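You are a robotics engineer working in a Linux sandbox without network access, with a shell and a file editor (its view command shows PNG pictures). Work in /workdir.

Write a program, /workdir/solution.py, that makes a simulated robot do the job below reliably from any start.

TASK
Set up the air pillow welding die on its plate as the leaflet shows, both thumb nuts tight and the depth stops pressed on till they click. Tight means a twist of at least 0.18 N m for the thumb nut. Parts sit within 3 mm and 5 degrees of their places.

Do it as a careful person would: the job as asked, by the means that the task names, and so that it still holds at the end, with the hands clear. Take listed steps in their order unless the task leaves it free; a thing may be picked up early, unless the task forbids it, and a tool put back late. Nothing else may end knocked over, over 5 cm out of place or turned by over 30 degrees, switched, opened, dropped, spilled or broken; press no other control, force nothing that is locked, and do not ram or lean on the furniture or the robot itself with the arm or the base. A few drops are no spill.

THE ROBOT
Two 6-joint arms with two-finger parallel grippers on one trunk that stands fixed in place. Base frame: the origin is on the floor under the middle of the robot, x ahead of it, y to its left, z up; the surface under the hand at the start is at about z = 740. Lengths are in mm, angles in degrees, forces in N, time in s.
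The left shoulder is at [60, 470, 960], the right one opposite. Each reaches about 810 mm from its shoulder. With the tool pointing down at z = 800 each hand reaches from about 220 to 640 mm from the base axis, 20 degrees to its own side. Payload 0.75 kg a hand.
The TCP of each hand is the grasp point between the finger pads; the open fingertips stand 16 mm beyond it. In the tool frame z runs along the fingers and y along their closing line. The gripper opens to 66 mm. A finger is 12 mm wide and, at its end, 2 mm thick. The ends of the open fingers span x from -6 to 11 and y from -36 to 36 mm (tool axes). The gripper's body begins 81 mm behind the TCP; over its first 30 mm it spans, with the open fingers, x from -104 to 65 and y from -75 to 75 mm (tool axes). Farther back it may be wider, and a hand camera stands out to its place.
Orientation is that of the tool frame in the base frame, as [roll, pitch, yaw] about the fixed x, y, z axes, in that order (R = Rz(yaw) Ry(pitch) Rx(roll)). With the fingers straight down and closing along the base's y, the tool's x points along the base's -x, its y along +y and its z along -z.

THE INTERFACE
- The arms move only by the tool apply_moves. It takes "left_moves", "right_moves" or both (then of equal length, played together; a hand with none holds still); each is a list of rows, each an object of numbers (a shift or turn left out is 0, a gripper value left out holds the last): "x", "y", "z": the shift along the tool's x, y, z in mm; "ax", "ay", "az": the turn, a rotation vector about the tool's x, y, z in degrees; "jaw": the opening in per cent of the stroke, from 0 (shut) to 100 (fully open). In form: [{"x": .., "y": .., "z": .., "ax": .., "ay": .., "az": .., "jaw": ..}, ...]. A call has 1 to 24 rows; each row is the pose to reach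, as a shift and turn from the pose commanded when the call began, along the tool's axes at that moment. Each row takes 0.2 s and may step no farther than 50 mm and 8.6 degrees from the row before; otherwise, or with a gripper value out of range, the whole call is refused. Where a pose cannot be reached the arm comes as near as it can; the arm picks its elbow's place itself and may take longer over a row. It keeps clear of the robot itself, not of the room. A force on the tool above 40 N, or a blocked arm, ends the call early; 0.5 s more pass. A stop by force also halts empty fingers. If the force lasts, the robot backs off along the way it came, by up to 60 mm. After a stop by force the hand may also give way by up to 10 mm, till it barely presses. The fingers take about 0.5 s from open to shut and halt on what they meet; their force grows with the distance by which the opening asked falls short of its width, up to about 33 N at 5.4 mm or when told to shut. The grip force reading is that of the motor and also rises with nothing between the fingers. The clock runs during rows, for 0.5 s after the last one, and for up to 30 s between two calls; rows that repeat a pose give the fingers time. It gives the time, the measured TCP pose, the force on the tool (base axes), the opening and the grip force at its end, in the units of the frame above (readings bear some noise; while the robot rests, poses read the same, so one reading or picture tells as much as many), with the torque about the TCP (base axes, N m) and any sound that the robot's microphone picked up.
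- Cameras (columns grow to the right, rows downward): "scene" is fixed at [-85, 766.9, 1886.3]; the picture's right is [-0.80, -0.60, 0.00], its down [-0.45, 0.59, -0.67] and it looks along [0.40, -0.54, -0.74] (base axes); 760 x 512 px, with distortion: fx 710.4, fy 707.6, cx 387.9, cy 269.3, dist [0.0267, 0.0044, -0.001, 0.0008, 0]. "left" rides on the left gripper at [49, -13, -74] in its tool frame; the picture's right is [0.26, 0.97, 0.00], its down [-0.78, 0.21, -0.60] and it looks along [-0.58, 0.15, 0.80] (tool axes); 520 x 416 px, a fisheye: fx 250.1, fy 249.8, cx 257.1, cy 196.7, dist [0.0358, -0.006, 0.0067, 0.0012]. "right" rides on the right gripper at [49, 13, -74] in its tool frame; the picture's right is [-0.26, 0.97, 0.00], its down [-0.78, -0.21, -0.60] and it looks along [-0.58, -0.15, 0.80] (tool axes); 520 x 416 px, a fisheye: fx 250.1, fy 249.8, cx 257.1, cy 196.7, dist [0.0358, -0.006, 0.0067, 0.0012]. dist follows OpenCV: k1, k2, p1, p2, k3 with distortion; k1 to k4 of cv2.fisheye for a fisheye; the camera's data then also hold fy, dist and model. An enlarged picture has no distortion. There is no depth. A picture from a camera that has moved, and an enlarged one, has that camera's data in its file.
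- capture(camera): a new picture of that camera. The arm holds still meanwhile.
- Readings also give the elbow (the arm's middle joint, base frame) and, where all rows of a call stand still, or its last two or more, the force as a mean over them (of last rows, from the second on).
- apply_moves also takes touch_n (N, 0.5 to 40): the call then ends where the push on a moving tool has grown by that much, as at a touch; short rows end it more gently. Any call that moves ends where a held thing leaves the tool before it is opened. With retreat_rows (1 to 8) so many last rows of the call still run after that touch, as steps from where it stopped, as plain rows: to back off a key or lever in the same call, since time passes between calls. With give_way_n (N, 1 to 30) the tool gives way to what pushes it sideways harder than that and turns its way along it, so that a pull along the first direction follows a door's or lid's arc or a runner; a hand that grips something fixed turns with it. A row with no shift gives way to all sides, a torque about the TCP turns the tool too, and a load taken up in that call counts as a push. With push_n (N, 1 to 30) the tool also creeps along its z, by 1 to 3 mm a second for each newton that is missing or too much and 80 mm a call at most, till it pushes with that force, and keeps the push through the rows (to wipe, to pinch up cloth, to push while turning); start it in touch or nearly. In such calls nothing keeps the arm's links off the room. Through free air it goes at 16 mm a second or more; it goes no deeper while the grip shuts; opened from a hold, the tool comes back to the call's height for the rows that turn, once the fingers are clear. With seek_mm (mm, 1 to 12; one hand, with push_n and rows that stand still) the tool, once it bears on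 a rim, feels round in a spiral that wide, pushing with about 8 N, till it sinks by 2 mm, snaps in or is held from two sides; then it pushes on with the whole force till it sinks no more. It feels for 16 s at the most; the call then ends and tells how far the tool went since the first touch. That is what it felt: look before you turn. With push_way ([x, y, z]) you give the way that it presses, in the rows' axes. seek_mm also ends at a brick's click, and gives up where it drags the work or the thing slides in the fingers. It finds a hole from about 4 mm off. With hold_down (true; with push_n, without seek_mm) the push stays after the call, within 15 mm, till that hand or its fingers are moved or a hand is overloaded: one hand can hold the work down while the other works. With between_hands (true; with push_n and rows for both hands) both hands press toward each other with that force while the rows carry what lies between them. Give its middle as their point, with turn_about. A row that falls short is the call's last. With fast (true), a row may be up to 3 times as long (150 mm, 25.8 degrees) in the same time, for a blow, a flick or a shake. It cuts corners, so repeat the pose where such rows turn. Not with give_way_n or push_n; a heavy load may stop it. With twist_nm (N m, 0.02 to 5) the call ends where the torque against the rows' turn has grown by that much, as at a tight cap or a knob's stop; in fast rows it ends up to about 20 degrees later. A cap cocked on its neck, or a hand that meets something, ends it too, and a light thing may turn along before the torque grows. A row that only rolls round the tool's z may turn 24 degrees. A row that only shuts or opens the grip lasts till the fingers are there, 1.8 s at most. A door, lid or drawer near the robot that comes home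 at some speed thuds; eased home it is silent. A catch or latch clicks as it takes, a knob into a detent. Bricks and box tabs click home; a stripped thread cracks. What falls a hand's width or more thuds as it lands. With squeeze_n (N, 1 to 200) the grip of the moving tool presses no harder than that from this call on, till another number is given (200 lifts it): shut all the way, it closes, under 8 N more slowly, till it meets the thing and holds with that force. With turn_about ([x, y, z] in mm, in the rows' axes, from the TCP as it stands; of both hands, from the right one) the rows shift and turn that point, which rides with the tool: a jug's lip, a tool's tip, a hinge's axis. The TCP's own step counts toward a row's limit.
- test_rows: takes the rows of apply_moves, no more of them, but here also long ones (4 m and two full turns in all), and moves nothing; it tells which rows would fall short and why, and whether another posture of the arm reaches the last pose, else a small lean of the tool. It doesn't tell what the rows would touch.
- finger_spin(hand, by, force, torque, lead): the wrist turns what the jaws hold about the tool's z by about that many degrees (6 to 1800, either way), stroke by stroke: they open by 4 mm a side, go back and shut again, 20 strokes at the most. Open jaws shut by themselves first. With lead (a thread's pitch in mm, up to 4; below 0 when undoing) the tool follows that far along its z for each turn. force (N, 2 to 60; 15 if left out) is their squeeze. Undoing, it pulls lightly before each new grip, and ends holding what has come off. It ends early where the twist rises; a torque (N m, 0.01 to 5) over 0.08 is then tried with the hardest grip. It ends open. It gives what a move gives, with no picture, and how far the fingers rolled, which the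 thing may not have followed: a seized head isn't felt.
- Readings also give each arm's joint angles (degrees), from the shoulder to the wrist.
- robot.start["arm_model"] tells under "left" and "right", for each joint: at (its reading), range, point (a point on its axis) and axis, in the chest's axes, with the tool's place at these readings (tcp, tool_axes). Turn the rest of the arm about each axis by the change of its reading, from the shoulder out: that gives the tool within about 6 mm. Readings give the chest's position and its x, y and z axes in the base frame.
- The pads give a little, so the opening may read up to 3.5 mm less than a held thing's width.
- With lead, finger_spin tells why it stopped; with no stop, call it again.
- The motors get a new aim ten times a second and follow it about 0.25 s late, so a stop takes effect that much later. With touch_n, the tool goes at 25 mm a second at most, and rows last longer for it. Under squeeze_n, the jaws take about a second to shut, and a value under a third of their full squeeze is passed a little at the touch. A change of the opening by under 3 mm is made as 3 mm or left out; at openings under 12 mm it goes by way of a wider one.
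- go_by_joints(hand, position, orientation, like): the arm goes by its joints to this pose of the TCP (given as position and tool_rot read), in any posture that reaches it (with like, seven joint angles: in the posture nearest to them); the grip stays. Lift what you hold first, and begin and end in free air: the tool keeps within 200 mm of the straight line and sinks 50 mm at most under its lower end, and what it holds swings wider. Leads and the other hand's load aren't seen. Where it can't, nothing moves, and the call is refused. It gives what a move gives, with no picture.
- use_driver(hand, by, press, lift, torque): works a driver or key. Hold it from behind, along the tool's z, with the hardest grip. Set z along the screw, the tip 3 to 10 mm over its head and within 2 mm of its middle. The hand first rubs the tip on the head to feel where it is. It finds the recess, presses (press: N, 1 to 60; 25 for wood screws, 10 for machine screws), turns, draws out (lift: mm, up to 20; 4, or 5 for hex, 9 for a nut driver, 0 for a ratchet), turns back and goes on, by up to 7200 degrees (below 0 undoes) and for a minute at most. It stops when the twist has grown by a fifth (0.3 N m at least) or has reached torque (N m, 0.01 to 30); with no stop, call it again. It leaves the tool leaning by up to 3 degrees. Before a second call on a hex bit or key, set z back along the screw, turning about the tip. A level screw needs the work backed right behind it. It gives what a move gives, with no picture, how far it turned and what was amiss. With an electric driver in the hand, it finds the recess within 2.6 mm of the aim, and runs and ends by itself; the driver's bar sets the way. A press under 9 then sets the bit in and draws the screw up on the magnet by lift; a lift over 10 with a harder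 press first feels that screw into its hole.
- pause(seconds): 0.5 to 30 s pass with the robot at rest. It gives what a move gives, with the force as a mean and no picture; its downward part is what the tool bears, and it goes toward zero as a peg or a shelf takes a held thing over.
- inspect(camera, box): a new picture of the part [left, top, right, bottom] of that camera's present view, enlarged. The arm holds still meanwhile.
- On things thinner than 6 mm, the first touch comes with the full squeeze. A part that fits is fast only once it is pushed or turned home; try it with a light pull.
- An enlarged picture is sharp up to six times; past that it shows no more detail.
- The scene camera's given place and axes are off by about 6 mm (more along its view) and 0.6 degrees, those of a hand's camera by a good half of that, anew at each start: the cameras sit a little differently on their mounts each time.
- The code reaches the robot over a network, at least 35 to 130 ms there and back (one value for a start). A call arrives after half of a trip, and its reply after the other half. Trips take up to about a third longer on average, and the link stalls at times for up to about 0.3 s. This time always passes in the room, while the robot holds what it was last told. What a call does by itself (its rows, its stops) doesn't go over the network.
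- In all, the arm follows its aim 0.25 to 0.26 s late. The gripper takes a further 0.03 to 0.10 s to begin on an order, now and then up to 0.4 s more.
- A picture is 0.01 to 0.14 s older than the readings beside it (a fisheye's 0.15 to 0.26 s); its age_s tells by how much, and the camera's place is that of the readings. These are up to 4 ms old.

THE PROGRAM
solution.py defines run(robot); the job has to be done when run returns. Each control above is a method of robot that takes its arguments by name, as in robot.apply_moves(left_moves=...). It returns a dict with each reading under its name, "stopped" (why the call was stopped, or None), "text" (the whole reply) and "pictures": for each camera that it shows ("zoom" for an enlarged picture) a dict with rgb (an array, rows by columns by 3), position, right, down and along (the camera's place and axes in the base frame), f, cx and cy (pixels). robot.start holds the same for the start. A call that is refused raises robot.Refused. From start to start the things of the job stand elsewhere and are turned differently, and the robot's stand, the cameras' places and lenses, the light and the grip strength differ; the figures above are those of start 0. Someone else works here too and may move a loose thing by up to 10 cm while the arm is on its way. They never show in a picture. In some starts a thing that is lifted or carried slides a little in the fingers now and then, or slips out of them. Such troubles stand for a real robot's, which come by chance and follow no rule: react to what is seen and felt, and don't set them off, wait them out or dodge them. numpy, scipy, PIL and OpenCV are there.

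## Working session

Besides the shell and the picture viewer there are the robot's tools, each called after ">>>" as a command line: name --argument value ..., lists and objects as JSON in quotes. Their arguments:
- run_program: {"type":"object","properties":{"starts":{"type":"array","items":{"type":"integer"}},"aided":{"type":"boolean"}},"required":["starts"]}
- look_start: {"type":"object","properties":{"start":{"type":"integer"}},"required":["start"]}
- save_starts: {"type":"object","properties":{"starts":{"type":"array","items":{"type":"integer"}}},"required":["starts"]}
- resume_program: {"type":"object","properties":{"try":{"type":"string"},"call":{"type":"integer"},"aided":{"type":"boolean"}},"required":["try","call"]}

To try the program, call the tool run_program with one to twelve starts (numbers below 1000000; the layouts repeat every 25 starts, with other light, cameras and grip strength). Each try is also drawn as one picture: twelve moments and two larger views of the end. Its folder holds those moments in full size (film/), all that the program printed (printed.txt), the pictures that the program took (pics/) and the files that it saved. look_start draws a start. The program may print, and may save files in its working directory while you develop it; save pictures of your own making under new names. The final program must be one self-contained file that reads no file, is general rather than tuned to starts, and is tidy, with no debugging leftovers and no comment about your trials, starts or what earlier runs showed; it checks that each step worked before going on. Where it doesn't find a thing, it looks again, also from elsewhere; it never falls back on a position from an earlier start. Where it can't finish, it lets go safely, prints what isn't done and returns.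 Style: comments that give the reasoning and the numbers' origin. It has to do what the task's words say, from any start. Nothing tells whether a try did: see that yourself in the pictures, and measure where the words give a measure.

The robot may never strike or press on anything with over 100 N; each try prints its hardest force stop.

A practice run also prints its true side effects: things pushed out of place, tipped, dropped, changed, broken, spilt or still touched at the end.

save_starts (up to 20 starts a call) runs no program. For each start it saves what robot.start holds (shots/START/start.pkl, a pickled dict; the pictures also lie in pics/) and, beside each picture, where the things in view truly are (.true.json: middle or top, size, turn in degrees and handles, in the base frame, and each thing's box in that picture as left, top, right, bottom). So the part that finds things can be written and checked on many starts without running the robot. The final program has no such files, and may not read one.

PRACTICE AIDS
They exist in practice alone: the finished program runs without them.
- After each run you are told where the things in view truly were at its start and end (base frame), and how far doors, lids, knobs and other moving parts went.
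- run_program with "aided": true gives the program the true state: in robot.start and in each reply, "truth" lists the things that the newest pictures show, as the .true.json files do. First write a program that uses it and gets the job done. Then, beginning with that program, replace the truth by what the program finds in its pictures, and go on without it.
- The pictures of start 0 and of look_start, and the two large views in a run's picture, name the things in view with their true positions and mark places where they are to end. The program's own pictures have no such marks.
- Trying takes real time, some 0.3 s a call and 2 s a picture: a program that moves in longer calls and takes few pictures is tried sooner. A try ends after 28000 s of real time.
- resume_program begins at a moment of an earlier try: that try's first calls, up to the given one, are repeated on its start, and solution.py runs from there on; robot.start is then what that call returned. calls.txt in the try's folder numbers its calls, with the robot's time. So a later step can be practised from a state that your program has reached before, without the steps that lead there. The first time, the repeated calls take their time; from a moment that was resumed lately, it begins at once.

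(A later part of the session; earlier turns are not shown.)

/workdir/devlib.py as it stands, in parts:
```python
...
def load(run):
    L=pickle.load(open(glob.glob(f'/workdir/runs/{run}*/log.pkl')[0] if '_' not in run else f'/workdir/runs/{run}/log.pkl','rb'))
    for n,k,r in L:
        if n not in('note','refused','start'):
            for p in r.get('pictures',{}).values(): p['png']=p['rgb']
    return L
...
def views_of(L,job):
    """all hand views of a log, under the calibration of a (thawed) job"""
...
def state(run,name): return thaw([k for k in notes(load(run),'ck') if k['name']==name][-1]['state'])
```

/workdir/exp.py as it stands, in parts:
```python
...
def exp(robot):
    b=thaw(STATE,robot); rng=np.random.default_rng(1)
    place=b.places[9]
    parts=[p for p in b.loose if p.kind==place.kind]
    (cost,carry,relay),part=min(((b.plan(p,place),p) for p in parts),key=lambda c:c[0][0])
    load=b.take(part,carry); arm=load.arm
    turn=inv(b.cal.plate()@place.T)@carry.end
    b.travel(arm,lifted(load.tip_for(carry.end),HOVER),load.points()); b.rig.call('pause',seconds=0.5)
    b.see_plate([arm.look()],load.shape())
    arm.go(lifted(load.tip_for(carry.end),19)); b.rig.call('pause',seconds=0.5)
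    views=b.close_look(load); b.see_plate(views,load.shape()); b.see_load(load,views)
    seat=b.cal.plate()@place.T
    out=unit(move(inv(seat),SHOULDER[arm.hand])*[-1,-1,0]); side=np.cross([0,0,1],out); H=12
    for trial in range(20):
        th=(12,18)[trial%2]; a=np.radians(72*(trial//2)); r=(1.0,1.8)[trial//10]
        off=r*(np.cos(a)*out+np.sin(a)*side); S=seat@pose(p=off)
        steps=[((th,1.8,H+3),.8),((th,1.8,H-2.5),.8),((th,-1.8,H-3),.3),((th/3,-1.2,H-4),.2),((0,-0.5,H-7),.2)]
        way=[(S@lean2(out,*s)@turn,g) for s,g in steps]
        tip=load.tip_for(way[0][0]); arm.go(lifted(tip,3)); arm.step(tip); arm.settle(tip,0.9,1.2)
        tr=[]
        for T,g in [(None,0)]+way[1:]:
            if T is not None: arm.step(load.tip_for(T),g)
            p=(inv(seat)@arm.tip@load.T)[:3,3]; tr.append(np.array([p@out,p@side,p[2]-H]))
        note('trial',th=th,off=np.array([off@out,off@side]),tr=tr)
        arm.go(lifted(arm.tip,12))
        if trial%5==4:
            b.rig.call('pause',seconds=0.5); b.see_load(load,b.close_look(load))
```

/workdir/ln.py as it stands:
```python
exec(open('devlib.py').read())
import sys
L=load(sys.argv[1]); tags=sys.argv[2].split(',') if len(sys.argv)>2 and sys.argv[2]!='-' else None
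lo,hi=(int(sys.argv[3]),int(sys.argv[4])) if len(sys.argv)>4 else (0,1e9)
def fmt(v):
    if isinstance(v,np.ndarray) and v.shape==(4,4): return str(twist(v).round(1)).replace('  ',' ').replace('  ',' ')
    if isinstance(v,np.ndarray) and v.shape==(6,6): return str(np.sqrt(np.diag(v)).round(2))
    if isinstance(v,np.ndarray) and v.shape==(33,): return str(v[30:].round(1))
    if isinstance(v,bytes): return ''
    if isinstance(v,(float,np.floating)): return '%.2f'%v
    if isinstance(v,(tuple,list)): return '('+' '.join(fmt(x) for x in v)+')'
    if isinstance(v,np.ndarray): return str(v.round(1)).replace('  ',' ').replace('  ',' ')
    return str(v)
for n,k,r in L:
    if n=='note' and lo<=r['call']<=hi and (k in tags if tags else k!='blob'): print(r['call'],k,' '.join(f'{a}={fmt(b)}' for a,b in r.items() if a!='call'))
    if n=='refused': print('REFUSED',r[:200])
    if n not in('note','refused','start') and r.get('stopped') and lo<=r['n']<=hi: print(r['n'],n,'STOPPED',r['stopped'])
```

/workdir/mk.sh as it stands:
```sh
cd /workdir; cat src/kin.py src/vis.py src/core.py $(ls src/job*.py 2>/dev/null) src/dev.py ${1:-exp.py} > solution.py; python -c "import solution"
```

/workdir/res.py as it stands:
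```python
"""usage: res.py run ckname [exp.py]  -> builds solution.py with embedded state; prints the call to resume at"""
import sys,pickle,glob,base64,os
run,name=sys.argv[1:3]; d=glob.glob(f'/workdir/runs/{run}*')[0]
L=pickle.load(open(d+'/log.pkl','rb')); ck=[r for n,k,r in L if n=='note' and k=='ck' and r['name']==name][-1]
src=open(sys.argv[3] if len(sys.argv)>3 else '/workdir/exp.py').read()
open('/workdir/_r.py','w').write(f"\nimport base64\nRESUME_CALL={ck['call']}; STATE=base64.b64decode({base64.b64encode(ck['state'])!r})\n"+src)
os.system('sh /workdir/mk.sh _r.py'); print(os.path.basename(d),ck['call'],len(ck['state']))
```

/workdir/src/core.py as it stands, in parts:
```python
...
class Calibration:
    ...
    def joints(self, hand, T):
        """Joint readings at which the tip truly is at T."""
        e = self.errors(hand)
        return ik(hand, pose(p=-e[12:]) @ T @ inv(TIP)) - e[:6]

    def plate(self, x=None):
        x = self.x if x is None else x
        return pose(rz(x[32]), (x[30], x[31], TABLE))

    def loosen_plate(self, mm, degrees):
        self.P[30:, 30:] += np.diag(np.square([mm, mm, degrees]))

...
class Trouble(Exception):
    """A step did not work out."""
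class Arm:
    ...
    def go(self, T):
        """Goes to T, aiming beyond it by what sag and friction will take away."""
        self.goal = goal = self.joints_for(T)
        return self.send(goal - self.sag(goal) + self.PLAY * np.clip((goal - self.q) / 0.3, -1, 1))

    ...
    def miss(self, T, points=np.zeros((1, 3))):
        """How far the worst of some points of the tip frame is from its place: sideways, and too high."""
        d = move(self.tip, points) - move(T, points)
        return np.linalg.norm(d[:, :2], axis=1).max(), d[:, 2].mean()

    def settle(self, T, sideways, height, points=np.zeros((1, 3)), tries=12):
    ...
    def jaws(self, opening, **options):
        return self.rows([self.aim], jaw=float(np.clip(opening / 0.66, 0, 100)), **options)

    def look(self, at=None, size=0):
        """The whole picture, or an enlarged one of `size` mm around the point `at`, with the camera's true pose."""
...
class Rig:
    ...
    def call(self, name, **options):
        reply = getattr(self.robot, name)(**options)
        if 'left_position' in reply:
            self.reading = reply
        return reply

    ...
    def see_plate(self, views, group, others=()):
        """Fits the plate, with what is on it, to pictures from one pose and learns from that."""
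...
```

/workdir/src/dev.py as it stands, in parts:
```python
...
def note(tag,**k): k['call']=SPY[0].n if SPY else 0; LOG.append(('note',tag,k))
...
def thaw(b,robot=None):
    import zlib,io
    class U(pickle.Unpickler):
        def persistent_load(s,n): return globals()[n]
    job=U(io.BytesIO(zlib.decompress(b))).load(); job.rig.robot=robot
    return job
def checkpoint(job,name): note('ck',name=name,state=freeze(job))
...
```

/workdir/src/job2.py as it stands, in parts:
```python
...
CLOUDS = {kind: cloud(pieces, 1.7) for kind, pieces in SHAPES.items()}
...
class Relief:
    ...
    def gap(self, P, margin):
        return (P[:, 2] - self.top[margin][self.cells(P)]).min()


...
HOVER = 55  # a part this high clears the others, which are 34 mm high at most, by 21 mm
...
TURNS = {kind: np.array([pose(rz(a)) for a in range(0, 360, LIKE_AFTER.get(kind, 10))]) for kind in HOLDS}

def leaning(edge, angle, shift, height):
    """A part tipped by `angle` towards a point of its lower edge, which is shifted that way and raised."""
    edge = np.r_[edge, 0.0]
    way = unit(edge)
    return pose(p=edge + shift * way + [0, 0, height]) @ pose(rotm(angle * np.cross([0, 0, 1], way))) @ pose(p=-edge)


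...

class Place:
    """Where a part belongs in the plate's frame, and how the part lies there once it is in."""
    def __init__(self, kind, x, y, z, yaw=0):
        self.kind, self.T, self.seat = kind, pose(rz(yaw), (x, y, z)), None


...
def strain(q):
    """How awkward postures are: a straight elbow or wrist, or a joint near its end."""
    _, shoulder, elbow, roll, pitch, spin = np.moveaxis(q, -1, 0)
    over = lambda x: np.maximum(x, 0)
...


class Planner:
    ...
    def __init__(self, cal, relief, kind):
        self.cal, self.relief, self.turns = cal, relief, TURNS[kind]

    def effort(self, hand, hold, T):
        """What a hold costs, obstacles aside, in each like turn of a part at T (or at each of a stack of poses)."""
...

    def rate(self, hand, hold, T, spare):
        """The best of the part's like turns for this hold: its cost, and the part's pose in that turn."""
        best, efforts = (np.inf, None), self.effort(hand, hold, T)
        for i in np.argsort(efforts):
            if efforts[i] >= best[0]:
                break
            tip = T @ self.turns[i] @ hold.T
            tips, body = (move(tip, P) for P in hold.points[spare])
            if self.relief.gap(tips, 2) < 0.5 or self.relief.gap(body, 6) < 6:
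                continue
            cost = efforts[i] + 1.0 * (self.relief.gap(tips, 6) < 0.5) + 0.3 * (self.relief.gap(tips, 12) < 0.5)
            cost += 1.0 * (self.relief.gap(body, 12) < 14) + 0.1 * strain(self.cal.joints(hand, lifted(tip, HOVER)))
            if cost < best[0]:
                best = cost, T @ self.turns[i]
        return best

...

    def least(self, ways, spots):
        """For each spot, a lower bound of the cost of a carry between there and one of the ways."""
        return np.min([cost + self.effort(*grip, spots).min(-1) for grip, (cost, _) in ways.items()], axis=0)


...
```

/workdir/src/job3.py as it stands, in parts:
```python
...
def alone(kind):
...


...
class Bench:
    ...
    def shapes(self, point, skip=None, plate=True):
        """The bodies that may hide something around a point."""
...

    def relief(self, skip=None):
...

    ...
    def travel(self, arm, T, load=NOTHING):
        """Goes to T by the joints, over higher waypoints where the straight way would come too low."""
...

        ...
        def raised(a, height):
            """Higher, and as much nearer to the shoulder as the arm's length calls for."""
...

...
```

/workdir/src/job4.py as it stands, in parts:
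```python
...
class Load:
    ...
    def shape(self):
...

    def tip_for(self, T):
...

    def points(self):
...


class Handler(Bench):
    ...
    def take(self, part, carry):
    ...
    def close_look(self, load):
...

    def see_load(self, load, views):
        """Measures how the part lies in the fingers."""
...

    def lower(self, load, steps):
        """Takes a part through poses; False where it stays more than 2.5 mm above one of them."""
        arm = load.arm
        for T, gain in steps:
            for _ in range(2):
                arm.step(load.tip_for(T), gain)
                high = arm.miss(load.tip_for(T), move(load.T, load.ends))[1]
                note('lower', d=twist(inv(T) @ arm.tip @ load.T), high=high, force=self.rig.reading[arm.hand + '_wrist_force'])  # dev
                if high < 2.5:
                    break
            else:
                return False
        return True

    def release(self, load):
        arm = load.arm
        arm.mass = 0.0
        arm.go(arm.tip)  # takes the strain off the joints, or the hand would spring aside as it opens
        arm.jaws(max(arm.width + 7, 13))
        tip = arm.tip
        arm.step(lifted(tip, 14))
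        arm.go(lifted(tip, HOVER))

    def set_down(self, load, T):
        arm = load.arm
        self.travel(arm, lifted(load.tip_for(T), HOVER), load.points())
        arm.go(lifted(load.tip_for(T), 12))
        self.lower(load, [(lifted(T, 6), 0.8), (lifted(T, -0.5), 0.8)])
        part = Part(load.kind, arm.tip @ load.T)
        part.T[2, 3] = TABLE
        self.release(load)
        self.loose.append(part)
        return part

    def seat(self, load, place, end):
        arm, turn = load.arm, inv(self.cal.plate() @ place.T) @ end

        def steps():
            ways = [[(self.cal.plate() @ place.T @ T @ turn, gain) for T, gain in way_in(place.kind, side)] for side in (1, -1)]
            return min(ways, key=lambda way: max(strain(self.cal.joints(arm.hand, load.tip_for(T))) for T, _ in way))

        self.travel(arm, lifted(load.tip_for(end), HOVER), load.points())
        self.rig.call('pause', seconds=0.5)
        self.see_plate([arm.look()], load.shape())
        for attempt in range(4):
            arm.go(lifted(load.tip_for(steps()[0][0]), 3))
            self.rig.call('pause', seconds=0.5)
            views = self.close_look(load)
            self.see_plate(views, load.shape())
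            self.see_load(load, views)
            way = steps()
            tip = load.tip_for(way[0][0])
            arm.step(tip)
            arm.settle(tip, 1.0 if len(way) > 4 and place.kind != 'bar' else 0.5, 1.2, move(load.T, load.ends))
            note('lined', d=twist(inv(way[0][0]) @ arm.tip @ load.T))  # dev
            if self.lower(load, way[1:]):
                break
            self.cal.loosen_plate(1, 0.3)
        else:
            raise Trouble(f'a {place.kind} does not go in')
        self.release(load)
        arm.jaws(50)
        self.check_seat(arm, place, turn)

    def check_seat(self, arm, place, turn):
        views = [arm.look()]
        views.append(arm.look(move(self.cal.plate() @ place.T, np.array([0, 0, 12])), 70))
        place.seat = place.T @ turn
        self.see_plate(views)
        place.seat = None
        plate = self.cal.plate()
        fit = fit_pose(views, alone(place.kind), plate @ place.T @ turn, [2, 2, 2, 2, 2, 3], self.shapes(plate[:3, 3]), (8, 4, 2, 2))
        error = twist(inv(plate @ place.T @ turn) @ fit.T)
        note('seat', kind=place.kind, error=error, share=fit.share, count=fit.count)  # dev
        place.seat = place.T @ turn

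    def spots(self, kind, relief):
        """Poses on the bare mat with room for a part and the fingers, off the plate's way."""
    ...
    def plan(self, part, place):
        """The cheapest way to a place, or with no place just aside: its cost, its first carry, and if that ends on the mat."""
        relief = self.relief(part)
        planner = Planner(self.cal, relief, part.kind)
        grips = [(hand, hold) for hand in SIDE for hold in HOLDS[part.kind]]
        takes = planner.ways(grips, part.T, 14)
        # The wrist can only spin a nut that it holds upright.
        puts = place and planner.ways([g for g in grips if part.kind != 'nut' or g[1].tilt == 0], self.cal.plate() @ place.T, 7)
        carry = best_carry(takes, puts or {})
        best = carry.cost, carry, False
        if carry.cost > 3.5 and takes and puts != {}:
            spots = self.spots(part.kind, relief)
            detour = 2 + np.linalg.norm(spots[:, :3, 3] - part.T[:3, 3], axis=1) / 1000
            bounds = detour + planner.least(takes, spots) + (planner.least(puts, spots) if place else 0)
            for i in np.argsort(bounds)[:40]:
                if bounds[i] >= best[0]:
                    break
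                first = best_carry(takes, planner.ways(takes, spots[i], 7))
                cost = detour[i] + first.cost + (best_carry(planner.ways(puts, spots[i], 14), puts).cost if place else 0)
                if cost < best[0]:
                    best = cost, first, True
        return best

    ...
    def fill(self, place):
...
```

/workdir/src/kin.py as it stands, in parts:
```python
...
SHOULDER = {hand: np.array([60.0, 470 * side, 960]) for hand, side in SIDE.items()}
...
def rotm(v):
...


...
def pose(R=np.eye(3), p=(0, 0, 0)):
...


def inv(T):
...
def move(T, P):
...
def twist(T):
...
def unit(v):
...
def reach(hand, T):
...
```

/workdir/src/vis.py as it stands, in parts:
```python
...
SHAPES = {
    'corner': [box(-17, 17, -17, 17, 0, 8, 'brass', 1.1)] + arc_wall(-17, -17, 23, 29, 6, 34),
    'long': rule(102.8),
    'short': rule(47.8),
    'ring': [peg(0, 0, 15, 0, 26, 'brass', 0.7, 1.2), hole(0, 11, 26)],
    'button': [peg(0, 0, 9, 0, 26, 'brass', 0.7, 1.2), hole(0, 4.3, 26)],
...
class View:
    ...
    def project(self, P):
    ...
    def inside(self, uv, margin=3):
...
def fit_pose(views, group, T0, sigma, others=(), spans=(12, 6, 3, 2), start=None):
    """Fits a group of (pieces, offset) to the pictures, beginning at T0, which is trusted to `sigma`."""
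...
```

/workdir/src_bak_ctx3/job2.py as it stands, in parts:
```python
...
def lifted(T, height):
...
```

View /workdir/pics/a.png

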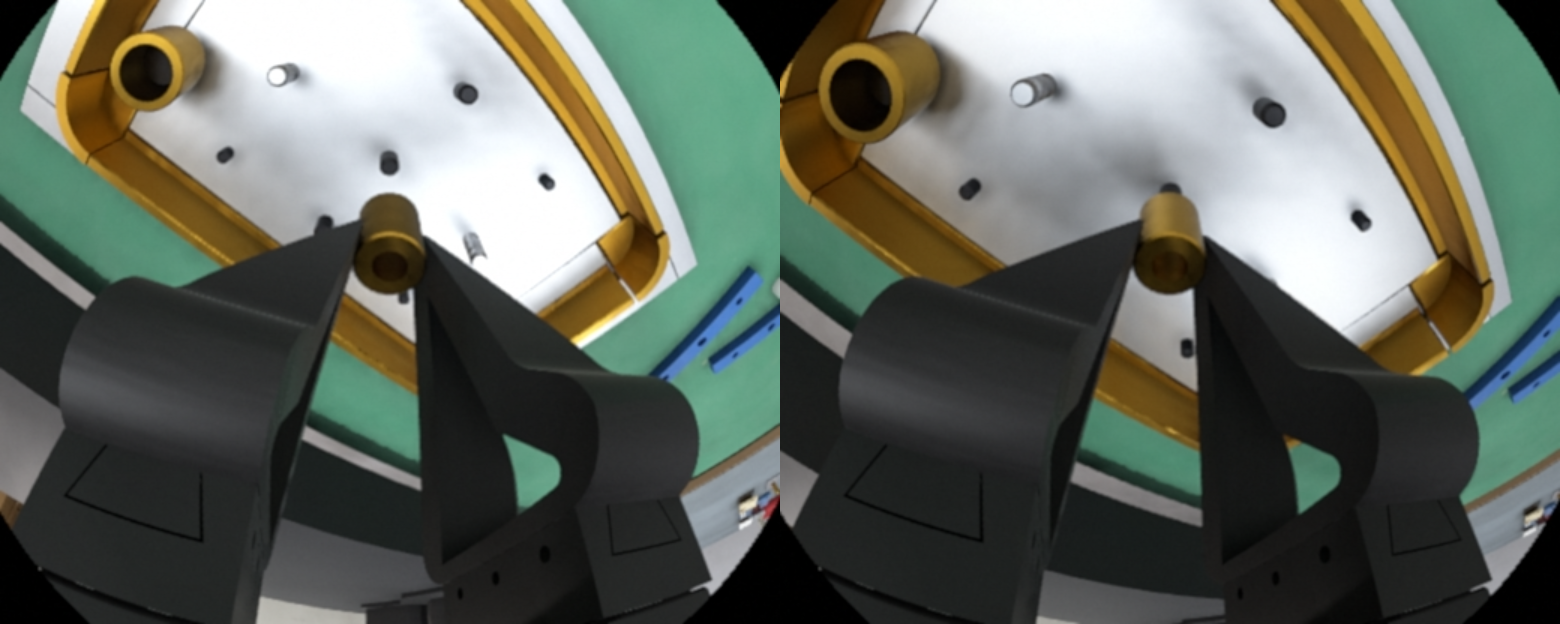

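View /workdir/runs/022_start1/film.png

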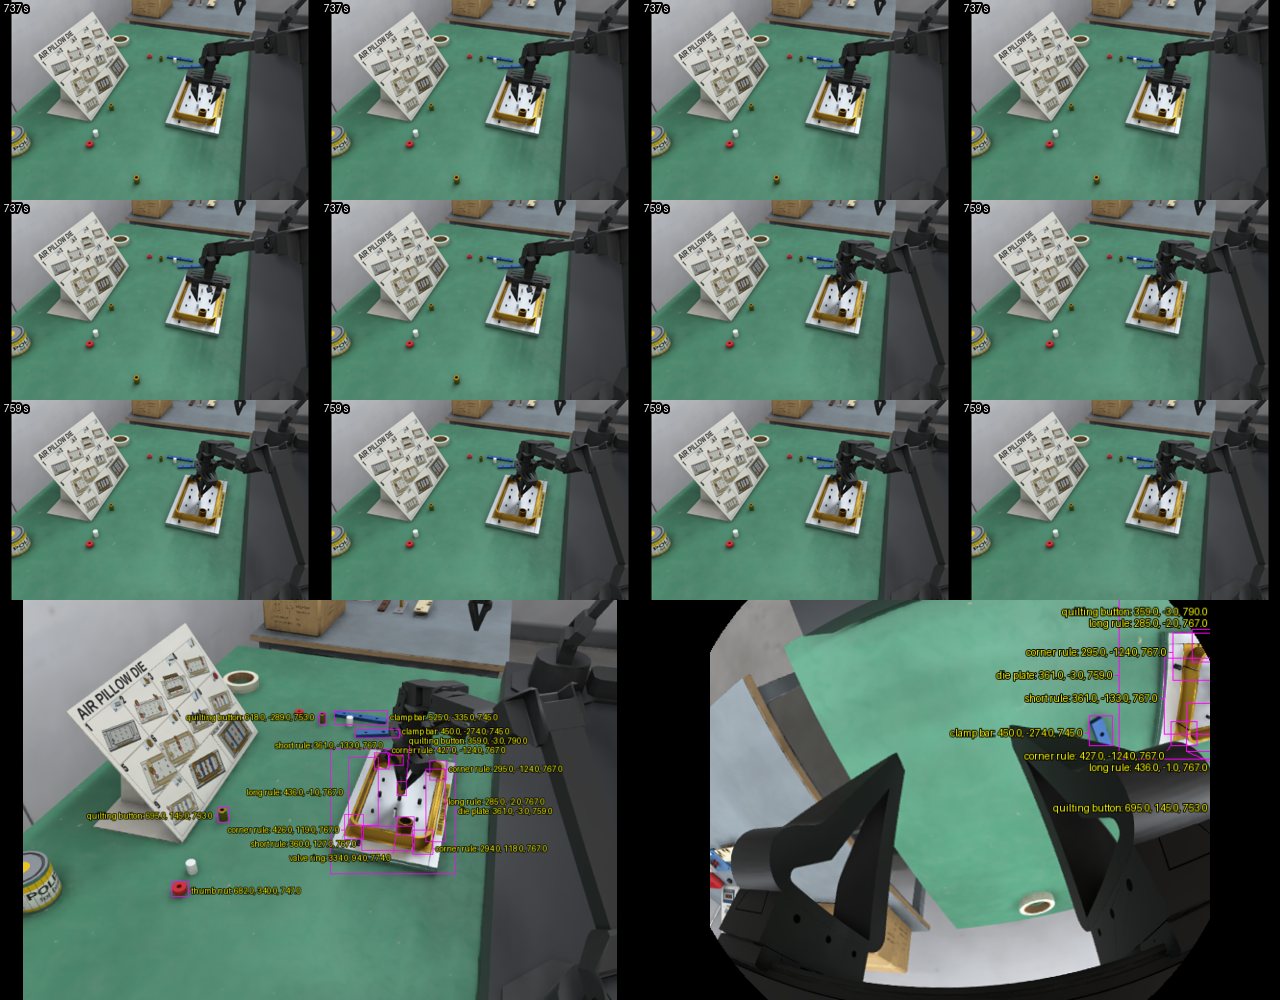

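```bash
cd /workdir && cat > t24.py <<'EOF'
exec(open('devlib.py').read())
for run,ck in (('021_start1','p11'),('022_start1',None)):
    b=state('021_start1','p11'); L=load(run); V=views_of(L,b); pl=b.places[8]
    for v in V:
        T=b.cal.plate()@pl.T
        if v.zoom<1.2 and v.inside(v.project(T[:3,3][None]+[0,0,13]),30)[0]:
            f0=fit_pose([v],alone('plate'),b.cal.plate(),[1,1,1,.2,.2,.2],b.shapes(T[:3,3],plate=False),(6,3,2))
            T=f0.T@pl.T
            f=fit_pose([v],alone('ring'),T,[3,3,3,8,8,1],[(SHAPES['plate'],f0.T)],(8,4,2,2))
            print(run,v.n,twist(inv(T)@f.T).round(1),round(f.share,2),f.count)
EOF
python t24.py
```

```text
021_start1 734 [-0.2  0.9  2.2  9.2 -1.6 -0. ] 0.75 51
021_start1 737 [ 0.8 -0.8  0.8  4.8 -4.7 -0. ] 0.64 37
021_start1 753 [-0.  -0.2  0.2 -1.  -0.8  0. ] 0.77 44
021_start1 769 [-0.2  0.1 -0.1 -0.5 -0.8  0. ] 0.77 51
021_start1 792 [-0.5 -0.9  0.8 -1.2  0.   0. ] 0.75 45
021_start1 795 [-0.4 -1.3  1.3 -0.8 -0.1  0. ] 0.73 48
021_start1 823 [-0.4 -0.9  0.7 -1.1 -0.   0. ] 0.72 42
021_start1 845 [-0.3 -0.3 -0.2 -0.   0.1 -0. ] 0.62 29
021_start1 848 [-0.1  0.1 -0.2  1.2 -0.7 -0. ] 0.55 26
021_start1 860 [-0.1  0.1  0.   0.2 -0.3  0. ] 0.5 23
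021_start1 876 [-0.2 -0.1 -0.1  0.9 -0.9 -0. ] 0.61 27
021_start1 898 [0. 0. 0. 0. 0. 0.] 0.0 0
021_start1 901 [0. 0. 0. 0. 0. 0.] 0.0 0
021_start1 933 [0. 0. 0. 0. 0. 0.] 0.0 0
021_start1 949 [0. 0. 0. 0. 0. 0.] 0.0 0
021_start1 985 [0. 0. 0. 0. 0. 0.] 0.0 0
021_start1 1029 [-0.1 -0.9  0.8 -0.2 -0.3 -0. ] 0.62 26
021_start1 1032 [-0.  -0.7  1.   1.4  0.2 -0. ] 0.58 25
021_start1 1062 [-0.2 -0.8  0.7 -0.5 -0.4  0. ] 0.6 26
022_start1 734 [-0.2  0.9  2.2  9.2 -1.6 -0. ] 0.75 51
022_start1 737 [ 0.9 -0.7  1.2  5.4 -4.6 -0. ] 0.64 39
```

```bash
cd /workdir && sed -i 's/\*\[-1,-1,0\]/*[1,1,0]/' exp.py && sed -i 's/steps=\[((th,1.8,H+3),.8),((th,1.8,H-2.5),.8),((th,-1.8,H-3),.3),((th\/3,-1.2,H-4),.2),((0,-0.5,H-7),.2)\]/steps=[((th,1.5,H+3),.8),((th,1.0,H-2),.8),((th,-2.5,H-2.5),.3),((th\/3,-2,H-3.5),.2),((0,-1,H-7),.2)]/' exp.py && grep steps= exp.py; python res.py 020 p8
```

```text
        steps=[((th,1.5,H+3),.8),((th,1.0,H-2),.8),((th,-2.5,H-2.5),.3),((th/3,-2,H-3.5),.2),((0,-1,H-7),.2)]
020_start1 717 30834
```

>>> resume_program --try "020_start1" --call 717

```text
start 1: the program ran to its end; ended at 1096 s after 343 calls; force stops 0; side effects: pd button0 is still touched; picture: runs/023_start1/film.png
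truly, at the start (base frame, mm): die plate middle [555.0, 0.0, 759.0], turned -90.0 degrees; corner rule middle [383.0, 369.0, 757.0], turned -58.0 degrees; corner rule middle [537.0, 356.0, 757.0], turned 14.0 degrees; corner rule middle [446.0, -384.0, 757.0], turned -87.0 degrees; corner rule middle [543.0, -428.0, 757.0], turned 66.0 degrees; long rule middle [571.0, 236.0, 757.0], turned -3.0 degrees; short rule middle [424.0, -213.0, 757.0], turned 1.0 degrees; clamp bar middle [450.0, -274.0, 745.0], turned -69.0 degrees; long rule middle [503.0, 298.0, 757.0], turned -1.0 degrees; short rule middle [612.0, -227.0, 757.0], turned 6.0 degrees; clamp bar middle [525.0, -335.0, 745.0], turned -90.0 degrees; valve ring middle [557.0, 446.0, 753.0], turned -114.0 degrees; quilting button middle [474.0, 426.0, 753.0], turned -88.0 degrees; quilting button middle [695.0, 145.0, 753.0], turned -86.0 degrees; quilting button middle [618.0, -289.0, 753.0], turned -123.0 degrees; thumb nut middle [682.0, 340.0, 747.0], turned -123.0 degrees
truly, at the end (base frame, mm): die plate middle [361.0, -3.0, 759.0], turned -90.0 degrees; corner rule middle [427.0, 119.0, 767.0], turned 0.0 degrees; corner rule middle [294.0, 118.0, 767.0], turned 90.0 degrees; corner rule middle [427.0, -124.0, 767.0], turned -90.0 degrees; corner rule middle [295.0, -124.0, 767.0], turned -180.0 degrees; long rule middle [285.0, -2.0, 767.0], turned -90.0 degrees; short rule middle [361.0, -133.0, 767.0], turned 0.0 degrees; clamp bar middle [450.0, -274.0, 745.0], turned -69.0 degrees; long rule middle [436.0, -1.0, 767.0], turned 90.0 degrees; short rule middle [360.0, 127.0, 767.0], turned 0.0 degrees; clamp bar middle [525.0, -335.0, 745.0], turned -90.0 degrees; valve ring middle [334.0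, 96.0, 771.0], turned 152.0 degrees; quilting button middle [361.0, -3.0, 786.0], turned 53.0 degrees; quilting button middle [695.0, 145.0, 753.0], turned -86.0 degrees; quilting button middle [618.0, -289.0, 753.0], turned -123.0 degrees; thumb nut middle [682.0, 340.0, 747.0], turned -123.0 degrees
```

```bash
cd /workdir; python ln.py 023 trial,load | cut -c1-200
```

```text
731 load kind=button d=[-0.6 0.2 0.2 -0.1 0.3 0.3] share=0.77 count=202 cov=[0.3  0.14 0.6  0.33 0.41 2.57] width=16.60
738 load kind=button d=[-0.6 0.3 0.1 0.1 0.3 0.2] share=0.71 count=184 cov=[0.32 0.13 0.64 0.33 0.46 2.6 ] width=16.60
749 trial th=12 off=[ 1. -0.] tr=([2.7 0.3 3.4] [ 2. 0.2 -1.3] [-0.8 0.4 -3.3] [-0.3 0.7 -3.9] [-0.1 0.8 -6.4])
773 trial th=18 off=[ 1. -0.] tr=([ 1.9 -0.7 2.7] [ 1.8 -0.7 -1.2] [-0.4 0.7 -2.4] [-0.3 0.9 -4. ] [-0.2 0.8 -7. ])
785 trial th=12 off=[0.3 1. ] tr=([2.5 0.6 2.5] [ 1.9 1.6 -1.8] [-0.8 1.2 -3.1] [-0.7 0.6 -4. ] [-0.2 0.8 -7.4])
803 trial th=18 off=[0.3 1. ] tr=([2.2 0.4 2.7] [-0.8 0.5 -0.1] [-1. 1.4 -3.4] [-0.8 0.9 -4.3] [-0.2 0.9 -7.4])
819 trial th=12 off=[-0.8 0.6] tr=([0.7 1.2 3.3] [ 0.4 1.3 -2.2] [-1.3 0.7 -3.1] [-1.1 1.1 -5.4] [-1. 0.6 -7.7])
823 load kind=button d=[-0.6 0.4 1. -0.2 0.8 -0.3] share=0.50 count=130 cov=[0.41 0.16 0.66 0.42 0.67 2.82] width=15.80
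838 trial th=18 off=[-0.8 0.6] tr=([ 0.6 -0. 2.7] [-2.3 1. 2.9] [-4.4 1.3 3.4] [-5.9 0.9 2.2] [-6.1 0.7 1.4])
854 trial th=12 off=[-0.8 -0.6] tr=([ 1. -0.5 2.9] [-0.3 -0.6 0.9] [-0.7 0.2 -3.2] [-0.7 0.3 -4.8] [-0.5 0.2 -7.3])
870 trial th=18 off=[-0.8 -0.6] tr=([ 0.8 -0.6 3. ] [-0.6 -0.6 1.7] [-0.7 -0.2 1.5] [-1.8 0.4 0.5] [-0.3 0.2 -8.4])
886 trial th=12 off=[ 0.3 -1. ] tr=([ 1.3 -1.7 4.1] [ 0.2 0.5 -0.3] [-0.8 0.4 -3.4] [-0.7 0. -3.9] [-0.7 0. -6.3])
898 trial th=18 off=[ 0.3 -1. ] tr=([ 2.3 -1. 2. ] [ 1.1 -0.2 0.3] [-0.5 0.3 -2.9] [-0.7 -0. -5.4] [-0.5 0.2 -7.7])
902 load kind=button d=[-1.3 0.2 0.6 -0.1 1. 0.2] share=0.71 count=181 cov=[0.38 0.14 0.64 0.38 0.65 2.72] width=15.80
921 trial th=12 off=[ 1.8 -0. ] tr=([ 2.4 -0.3 4.1] [ 2.5 -0.8 0.5] [-0.4 0.1 -2.6] [-0.3 -0.4 -3. ] [-0.2 -0.2 -6.1])
933 trial th=18 off=[ 1.8 -0. ] tr=([3.7 0.5 2.3] [ 1.9 0. -0.6] [-0.4 -0.3 -2.9] [-0.7 -0.6 -4.6] [-0.2 -0.5 -7. ])
949 trial th=12 off=[0.6 1.7] tr=([1.6 2.3 3.7] [-2. 2.5 1.7] [-4.2 2.5 2.2] [-4.4 1.8 1.2] [-4.2 1.8 1. ])
965 trial th=18 off=[0.6 1.7] tr=([1.6 1.3 3.1] [0.5 1.3 0.7] [-0.7 0.2 -2.8] [-0.3 0.1 -2.7] [-0.3 -0.3 -5.7])
981 trial th=12 off=[-1.5 1.1] tr=([0.2 1.4 3.4] [-3.6 1.5 2. ] [-5.6 1.7 2.2] [-6.3 1.8 1.3] [-6.5 1.6 1. ])
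985 load kind=button d=[-1.2 0.3 0.6 0.1 0.9 0.2] share=0.62 count=159 cov=[0.37 0.14 0.66 0.39 0.65 2.74] width=15.80
996 trial th=18 off=[-1.5 1.1] tr=([0.7 1.3 2.2] [-0.3 -0.3 -2.1] [-0.7 -0.2 -3.5] [-1.1 -0. -6.5] [-1.5 -0.3 -8.2])
1010 trial th=12 off=[-1.5 -1.1] tr=([ 0.4 -1.2 2.7] [-1.5 -1.1 1.1] [-1.8 -1. 0.9] [-1.8 -0.6 0.4] [-0.4 -0.4 -7.3])
1028 trial th=18 off=[-1.5 -1.1] tr=([ 0.7 -1.2 2.1] [-0.1 -0.2 -1.4] [-0.8 0.1 -3.5] [-0.7 -0.4 -5.5] [-0.6 -0.6 -8.2])
1044 trial th=12 off=[ 0.6 -1.7] tr=([ 2.2 -2.2 3.2] [ 0.6 -0.2 -0.8] [-0.8 -0.7 -3.4] [-0.3 -0.6 -2.9] [-0.1 -0.5 -6.3])
1056 trial th=18 off=[ 0.6 -1.7] tr=([ 2.5 -2.1 2.9] [ 1. -1.2 -0.2] [-0.6 -0.5 -3.4] [-0.7 -0.8 -5.7] [-0.6 -0.9 -7.2])
1060 load kind=button d=[-1.2 0.2 0.6 0.1 1.1 0.2] share=0.75 count=191 cov=[0.36 0.14 0.64 0.36 0.61 2.7 ] width=15.80
```

```bash
cd /workdir && python - <<'EOF'
def sub(f,a,b):
    s=open(f).read(); assert s.count(a)==1,(f,a,s.count(a)); open(f,'w').write(s.replace(a,b))
s=open('src/job2.py').read(); i=s.index('def leaning('); j=s.index('class Place:')
s=s[:i]+'''class Step:
    """A part's pose over its seat: tipped by `angle` towards `way`, about the point `pivot` mm along that way,
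    which is shifted along it and raised. The arm holds to it with `gain`; a `sure` step must be reached."""
    def __init__(self, way, pivot, angle, shift, height, gain=0.8, sure=True):
        way = unit(np.r_[way[:2], 0.0])
        self.T = pose(rotm(angle * np.cross([0, 0, 1], way)), (pivot + shift) * way + [0, 0, height]) @ pose(p=-pivot * way)
        self.angle, self.gain, self.sure = angle, gain, sure


PIN_TOP = {'ring': 10, 'button': 12, 'stop': 12, 'bar': 21, 'nut': 11}  # over the seat


def way_in(kind, hand, seat):
    """The steps by which a part goes onto its seat.

    Pockets and holes are square-edged and only 0.6 to 1 mm wider than what goes in, which is less than the
    arms can hit. So a part comes in tipped and some 2.5 mm off, dips its low edge in, is slid up against the
    wall or pin and then set level. It is tipped towards the shoulder, since that saves reach.
    """
    inward = move(inv(seat), SHOULDER[hand])
    across = np.array([0, np.sign(inward[1])])
    if kind == 'corner':
        return [Step((1, 1), 24, *step) for step in ((8, -3.2, 12), (8, -3.2, 4.5), (8, 2.5, 4.5), (3, 2, 3, 0.3), (0, 1, -1, 0.3))]
    if kind in ('long', 'short'):  # lengthwise first, to get between the corners' walls
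        half = CLOUDS[kind][:, 0].max()
        pitch = np.degrees(4.5 / half)
        return ([Step((1, 0), half, *step) for step in ((pitch, -3, 38), (pitch, -3, 29.5), (pitch, 2, 29.5), (0, 1.5, 26))]
                + [Step(across, 8, *step) for step in ((6, -2.5, 19, 0.5), (12, -2.5, 12), (12, -2.5, 5), (12, 2, 5),
                                                       (5, 2, 3, 0.3), (0, 1, -1, 0.3))])
    top = PIN_TOP[kind]
    on = [(15, 2.3, top + 3), (15, 1.8, top - 2, 0.8, False), (15, -2.5, top - 2.5, 0.3, False), (5, -2, top - 3.5, 0.2, False)]
    if kind == 'bar':  # between the long rules, onto the stud, then from one side of the stud to the other over the two pins
        steps = [(15, 2.3, 31), *on, (0, -1, 14, 0.2), (0, 3, 10, 0.5), (0, 2.5, 6, 0.5, False), (0, -2.5, 5, 0.3, False), (0, -1, -1, 0.3)]
        return [Step(across, 0, *step) for step in steps]
    if kind in ('nut', 'stop'):
        return [Step(inward, 0, *step) for step in (*on, (0, -1, top - 6, 0.2, False))]
    return [Step(inward, 0, *step) for step in (*on, (0, -1, top - 7, 0.2), (0, -0.5, -1, 0.5))]


'''+s[j:]
i=s.index('    def rate(self'); j=s.index('    def least(self')
s=s[:i]+'''    def crowding(self, hand, hold, tip, spare):
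        """What it costs to be close to other things, or to be at the end of reach just above."""
        tips, body = (move(tip, P) for P in hold.points[spare])
        if self.relief.gap(tips, 2) < 0.5 or self.relief.gap(body, 6) < 6:
            return np.inf
        return (1.0 * (self.relief.gap(tips, 6) < 0.5) + 0.3 * (self.relief.gap(tips, 12) < 0.5)
                + 1.0 * (self.relief.gap(body, 12) < 14) + 0.1 * strain(self.cal.joints(hand, lifted(tip, HOVER))))

    def rate(self, hand, hold, T, seating):
        """The best of the part's like turns for this hold: its cost, and the part's pose in that turn."""
        poses = [T] + ([T @ max(way_in(self.kind, hand, T)[::-1], key=lambda step: step.angle).T] if seating else [])
        best, efforts = (np.inf, None), self.effort(hand, hold, np.array(poses)).mean(0)
        for i in np.argsort(efforts):
            if efforts[i] >= best[0]:
                break
            cost = efforts[i] + max(self.crowding(hand, hold, P @ self.turns[i] @ hold.T, 7 if seating else 14) for P in poses)
            if cost < best[0]:
                best = cost, T @ self.turns[i]
        return best

    def ways(self, grips, T, seating=False):
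        """Cost and pose for each of the grips (hand, hold) that can work on a part at T."""
        rated = {grip: self.rate(*grip, T, seating) for grip in grips}
        return {grip: way for grip, way in rated.items() if way[0] < np.inf}

'''+s[j:]
s=s.replace("self.cal, self.relief, self.turns = cal, relief, TURNS[kind]","self.cal, self.relief, self.kind, self.turns = cal, relief, kind, TURNS[kind]")
open('src/job2.py','w').write(s)
f='src/job4.py'
sub(f,"planner.ways(grips, part.T, 14)","planner.ways(grips, part.T)")
sub(f,"self.cal.plate() @ place.T, 7)","self.cal.plate() @ place.T, True)")
sub(f,"planner.ways(takes, spots[i], 7)","planner.ways(takes, spots[i])")
sub(f,"planner.ways(puts, spots[i], 14)","planner.ways(puts, spots[i])")
s=open(f).read(); i=s.index('    def lower(self'); j=s.index('    def release(self')
s=s[:i]+'''    def lower(self, load, seat, steps, turn=np.eye(4)):
        """Takes a part through steps; False where it stays more than 2.5 mm above a sure one."""
        arm = load.arm
        for step in steps:
            tip = load.tip_for(seat @ step.T @ turn)
            for _ in range(2):
                arm.step(tip, step.gain)
                high = arm.miss(tip, move(load.T, load.ends))[1]
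                note('lower', p=twist(inv(seat) @ arm.tip @ load.T @ inv(turn)), high=high, force=self.rig.reading[arm.hand + '_wrist_force'])  # dev
                if high < 2.5 or not step.sure:
                    break
            else:
                return False
        return True

'''+s[j:]
s=s.replace("self.lower(load, [(lifted(T, 6), 0.8), (lifted(T, -0.5), 0.8)])","self.lower(load, T, [Step((1, 0), 0, 0, 0, height) for height in (6, -0.5)])")
i=s.index('    def seat(self'); j=s.index('    def check_seat(self')
s=s[:i]+'''    def put_on(self, load, place, end):
        arm, turn = load.arm, inv(self.cal.plate() @ place.T) @ end
        first, *steps = way_in(place.kind, arm.hand, self.cal.plate() @ place.T)
        start = lambda: load.tip_for(self.cal.plate() @ place.T @ first.T @ turn)
        self.travel(arm, lifted(load.tip_for(end), HOVER), load.points())
        self.rig.call('pause', seconds=0.5)
        self.see_plate([arm.look()], load.shape())
        for attempt in range(4):
            arm.go(lifted(start(), 3))
            self.rig.call('pause', seconds=0.5)
            views = self.close_look(load)
            self.see_plate(views, load.shape())
            self.see_load(load, views)
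            arm.step(start())
            arm.settle(start(), 0.9, 1.2, move(load.T, load.ends))
            note('lined', d=twist(inv(start() @ load.T) @ arm.tip @ load.T))  # dev
            if self.lower(load, self.cal.plate() @ place.T, steps, turn):
                return turn
            self.cal.loosen_plate(1, 0.3)
            arm.go(lifted(arm.tip, (start() @ load.T - arm.tip @ load.T)[2, 3] + 3))
        raise Trouble(f'a {place.kind} does not go in')

    def seat(self, load, place, end):
        turn = self.put_on(load, place, end)
        self.release(load)
        load.arm.jaws(50)
        self.check_seat(load.arm, place, turn)

'''+s[j:]
open(f,'w').write(s)
EOF
cat > exp.py <<'EOF'

def exp(robot):
    b=thaw(STATE,robot)
    for i,pl in enumerate(b.places[:14]):
        if pl.seat is not None: continue
        while pl.seat is None: b.fill(pl)
        checkpoint(b,f'p{i}')
    place=b.places[14]
    while True:
        parts=[p for p in b.loose if p.kind==place.kind]
        (cost,carry,relay),part=min(((b.plan(p,place),p) for p in parts),key=lambda c:c[0][0])
        note('plan', kind=place.kind, cost=cost, hand=carry.hand, tilt=carry.hold.tilt, relay=relay)
        load=b.take(part,carry)
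        if not relay: break
        b.set_down(load,carry.end)
    b.load,b.carry=load,carry
    checkpoint(b,'nuthand')
    b.turn=b.put_on(load,place,carry.end)
    checkpoint(b,'nuton')
EOF
python res.py 021 p11; timeout 500 python t11.py 1 2 6
```

```text
021_start1 877 30554
1  co:l0/0.1 co:l0/0.1 co:r0/0.1 co:r0/2.2 lo:l-8/0.7 lo:l0/0.3 sh:r32/12.3>(520,0) sh:l-32/4.9 sh:r0/0.3 ri:l0/0.2 bu:l0/0.2 bu:r8/0.7 bu:l44/9.2>(460,240) bu:l0/0.2 ba:r-8/2.4 ba:r0/1.6 nu:l16/4.0>(620,380) nu:l0/0.5 7s
2  co:l0/0.1 co:l0/0.1 co:r0/0.1 co:r0/2.2>(580,-420) co:r0/0.1 lo:l-8/0.7 lo:l0/0.3 sh:r-32/12.0>(520,0) sh:l-32/4.9 !!short[ 729. -171.  -12.] ri:l0/0.2 bu:l0/0.2 bu:r8/0.7 bu:l32/4.5 ba:r-8/2.5 ba:r8/1.9 nu:l24/4.7>(620,380) nu:l0/0.5 6s
6  co:l0/0.1 co:l0/0.1 co:r0/0.1 co:r0/2.2>(460,-420) co:r0/0.1 lo:l-8/0.7 lo:l0/0.3 sh:r32/12.3>(520,0) sh:l-32/4.9 sh:r0/0.3 ri:l0/0.2 bu:l0/0.2 bu:r0/0.5 bu:l16/1.2 ba:r-8/2.4 ba:r0/1.6 nu:l38/7.8>(500,300) nu:l0/0.5 6s
```

>>> resume_program --try "021_start1" --call 877

```text
start 1: the program ran to its end; ended at 1109 s after 207 calls; force stops 0; side effects: pd nut0 is still touched; picture: runs/024_start1/film.png
truly, at the start (base frame, mm): die plate middle [555.0, 0.0, 759.0], turned -90.0 degrees; corner rule middle [383.0, 369.0, 757.0], turned -58.0 degrees; corner rule middle [537.0, 356.0, 757.0], turned 14.0 degrees; corner rule middle [446.0, -384.0, 757.0], turned -87.0 degrees; corner rule middle [543.0, -428.0, 757.0], turned 66.0 degrees; long rule middle [571.0, 236.0, 757.0], turned -3.0 degrees; short rule middle [424.0, -213.0, 757.0], turned 1.0 degrees; clamp bar middle [450.0, -274.0, 745.0], turned -69.0 degrees; long rule middle [503.0, 298.0, 757.0], turned -1.0 degrees; short rule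 middle [612.0, -227.0, 757.0], turned 6.0 degrees; clamp bar middle [525.0, -335.0, 745.0], turned -90.0 degrees; valve ring middle [557.0, 446.0, 753.0], turned -114.0 degrees; quilting button middle [474.0, 426.0, 753.0], turned -88.0 degrees; quilting button middle [695.0, 145.0, 753.0], turned -86.0 degrees; quilting button middle [618.0, -289.0, 753.0], turned -123.0 degrees; thumb nut middle [682.0, 340.0, 747.0], turned -123.0 degrees
truly, at the end (base frame, mm): die plate middle [360.0, -3.0, 759.0], turned -90.0 degrees; corner rule middle [426.0, 119.0, 767.0], turned 0.0 degrees; corner rule middle [293.0, 118.0, 767.0], turned 90.0 degrees; corner rule middle [427.0, -124.0, 767.0], turned -90.0 degrees; corner rule middle [294.0, -124.0, 767.0], turned -180.0 degrees; long rule middle [285.0, -2.0, 767.0], turned -90.0 degrees; short rule middle [361.0, -133.0, 767.0], turned 0.0 degrees; clamp bar middle [361.0, 53.0, 763.0], turned 90.0 degrees; long rule middle [435.0, -1.0, 767.0], turned 90.0 degrees; short rule middle [360.0, 127.0, 767.0], turned 0.0 degrees; clamp bar middle [361.0, -57.0, 763.0], turned -90.0 degrees; valve ring middle [334.0, 96.0, 771.0], turned 153.0 degrees; quilting button middle [360.0, -3.0, 771.0], turned 55.0 degrees; quilting button middle [318.0, -3.0, 771.0], turned -65.0 degrees; quilting button middle [598.0, -295.0, 748.0], turned 15.0 degrees; thumb nut middle [360.0, 52.0, 782.0], turned -174.0 degrees
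```

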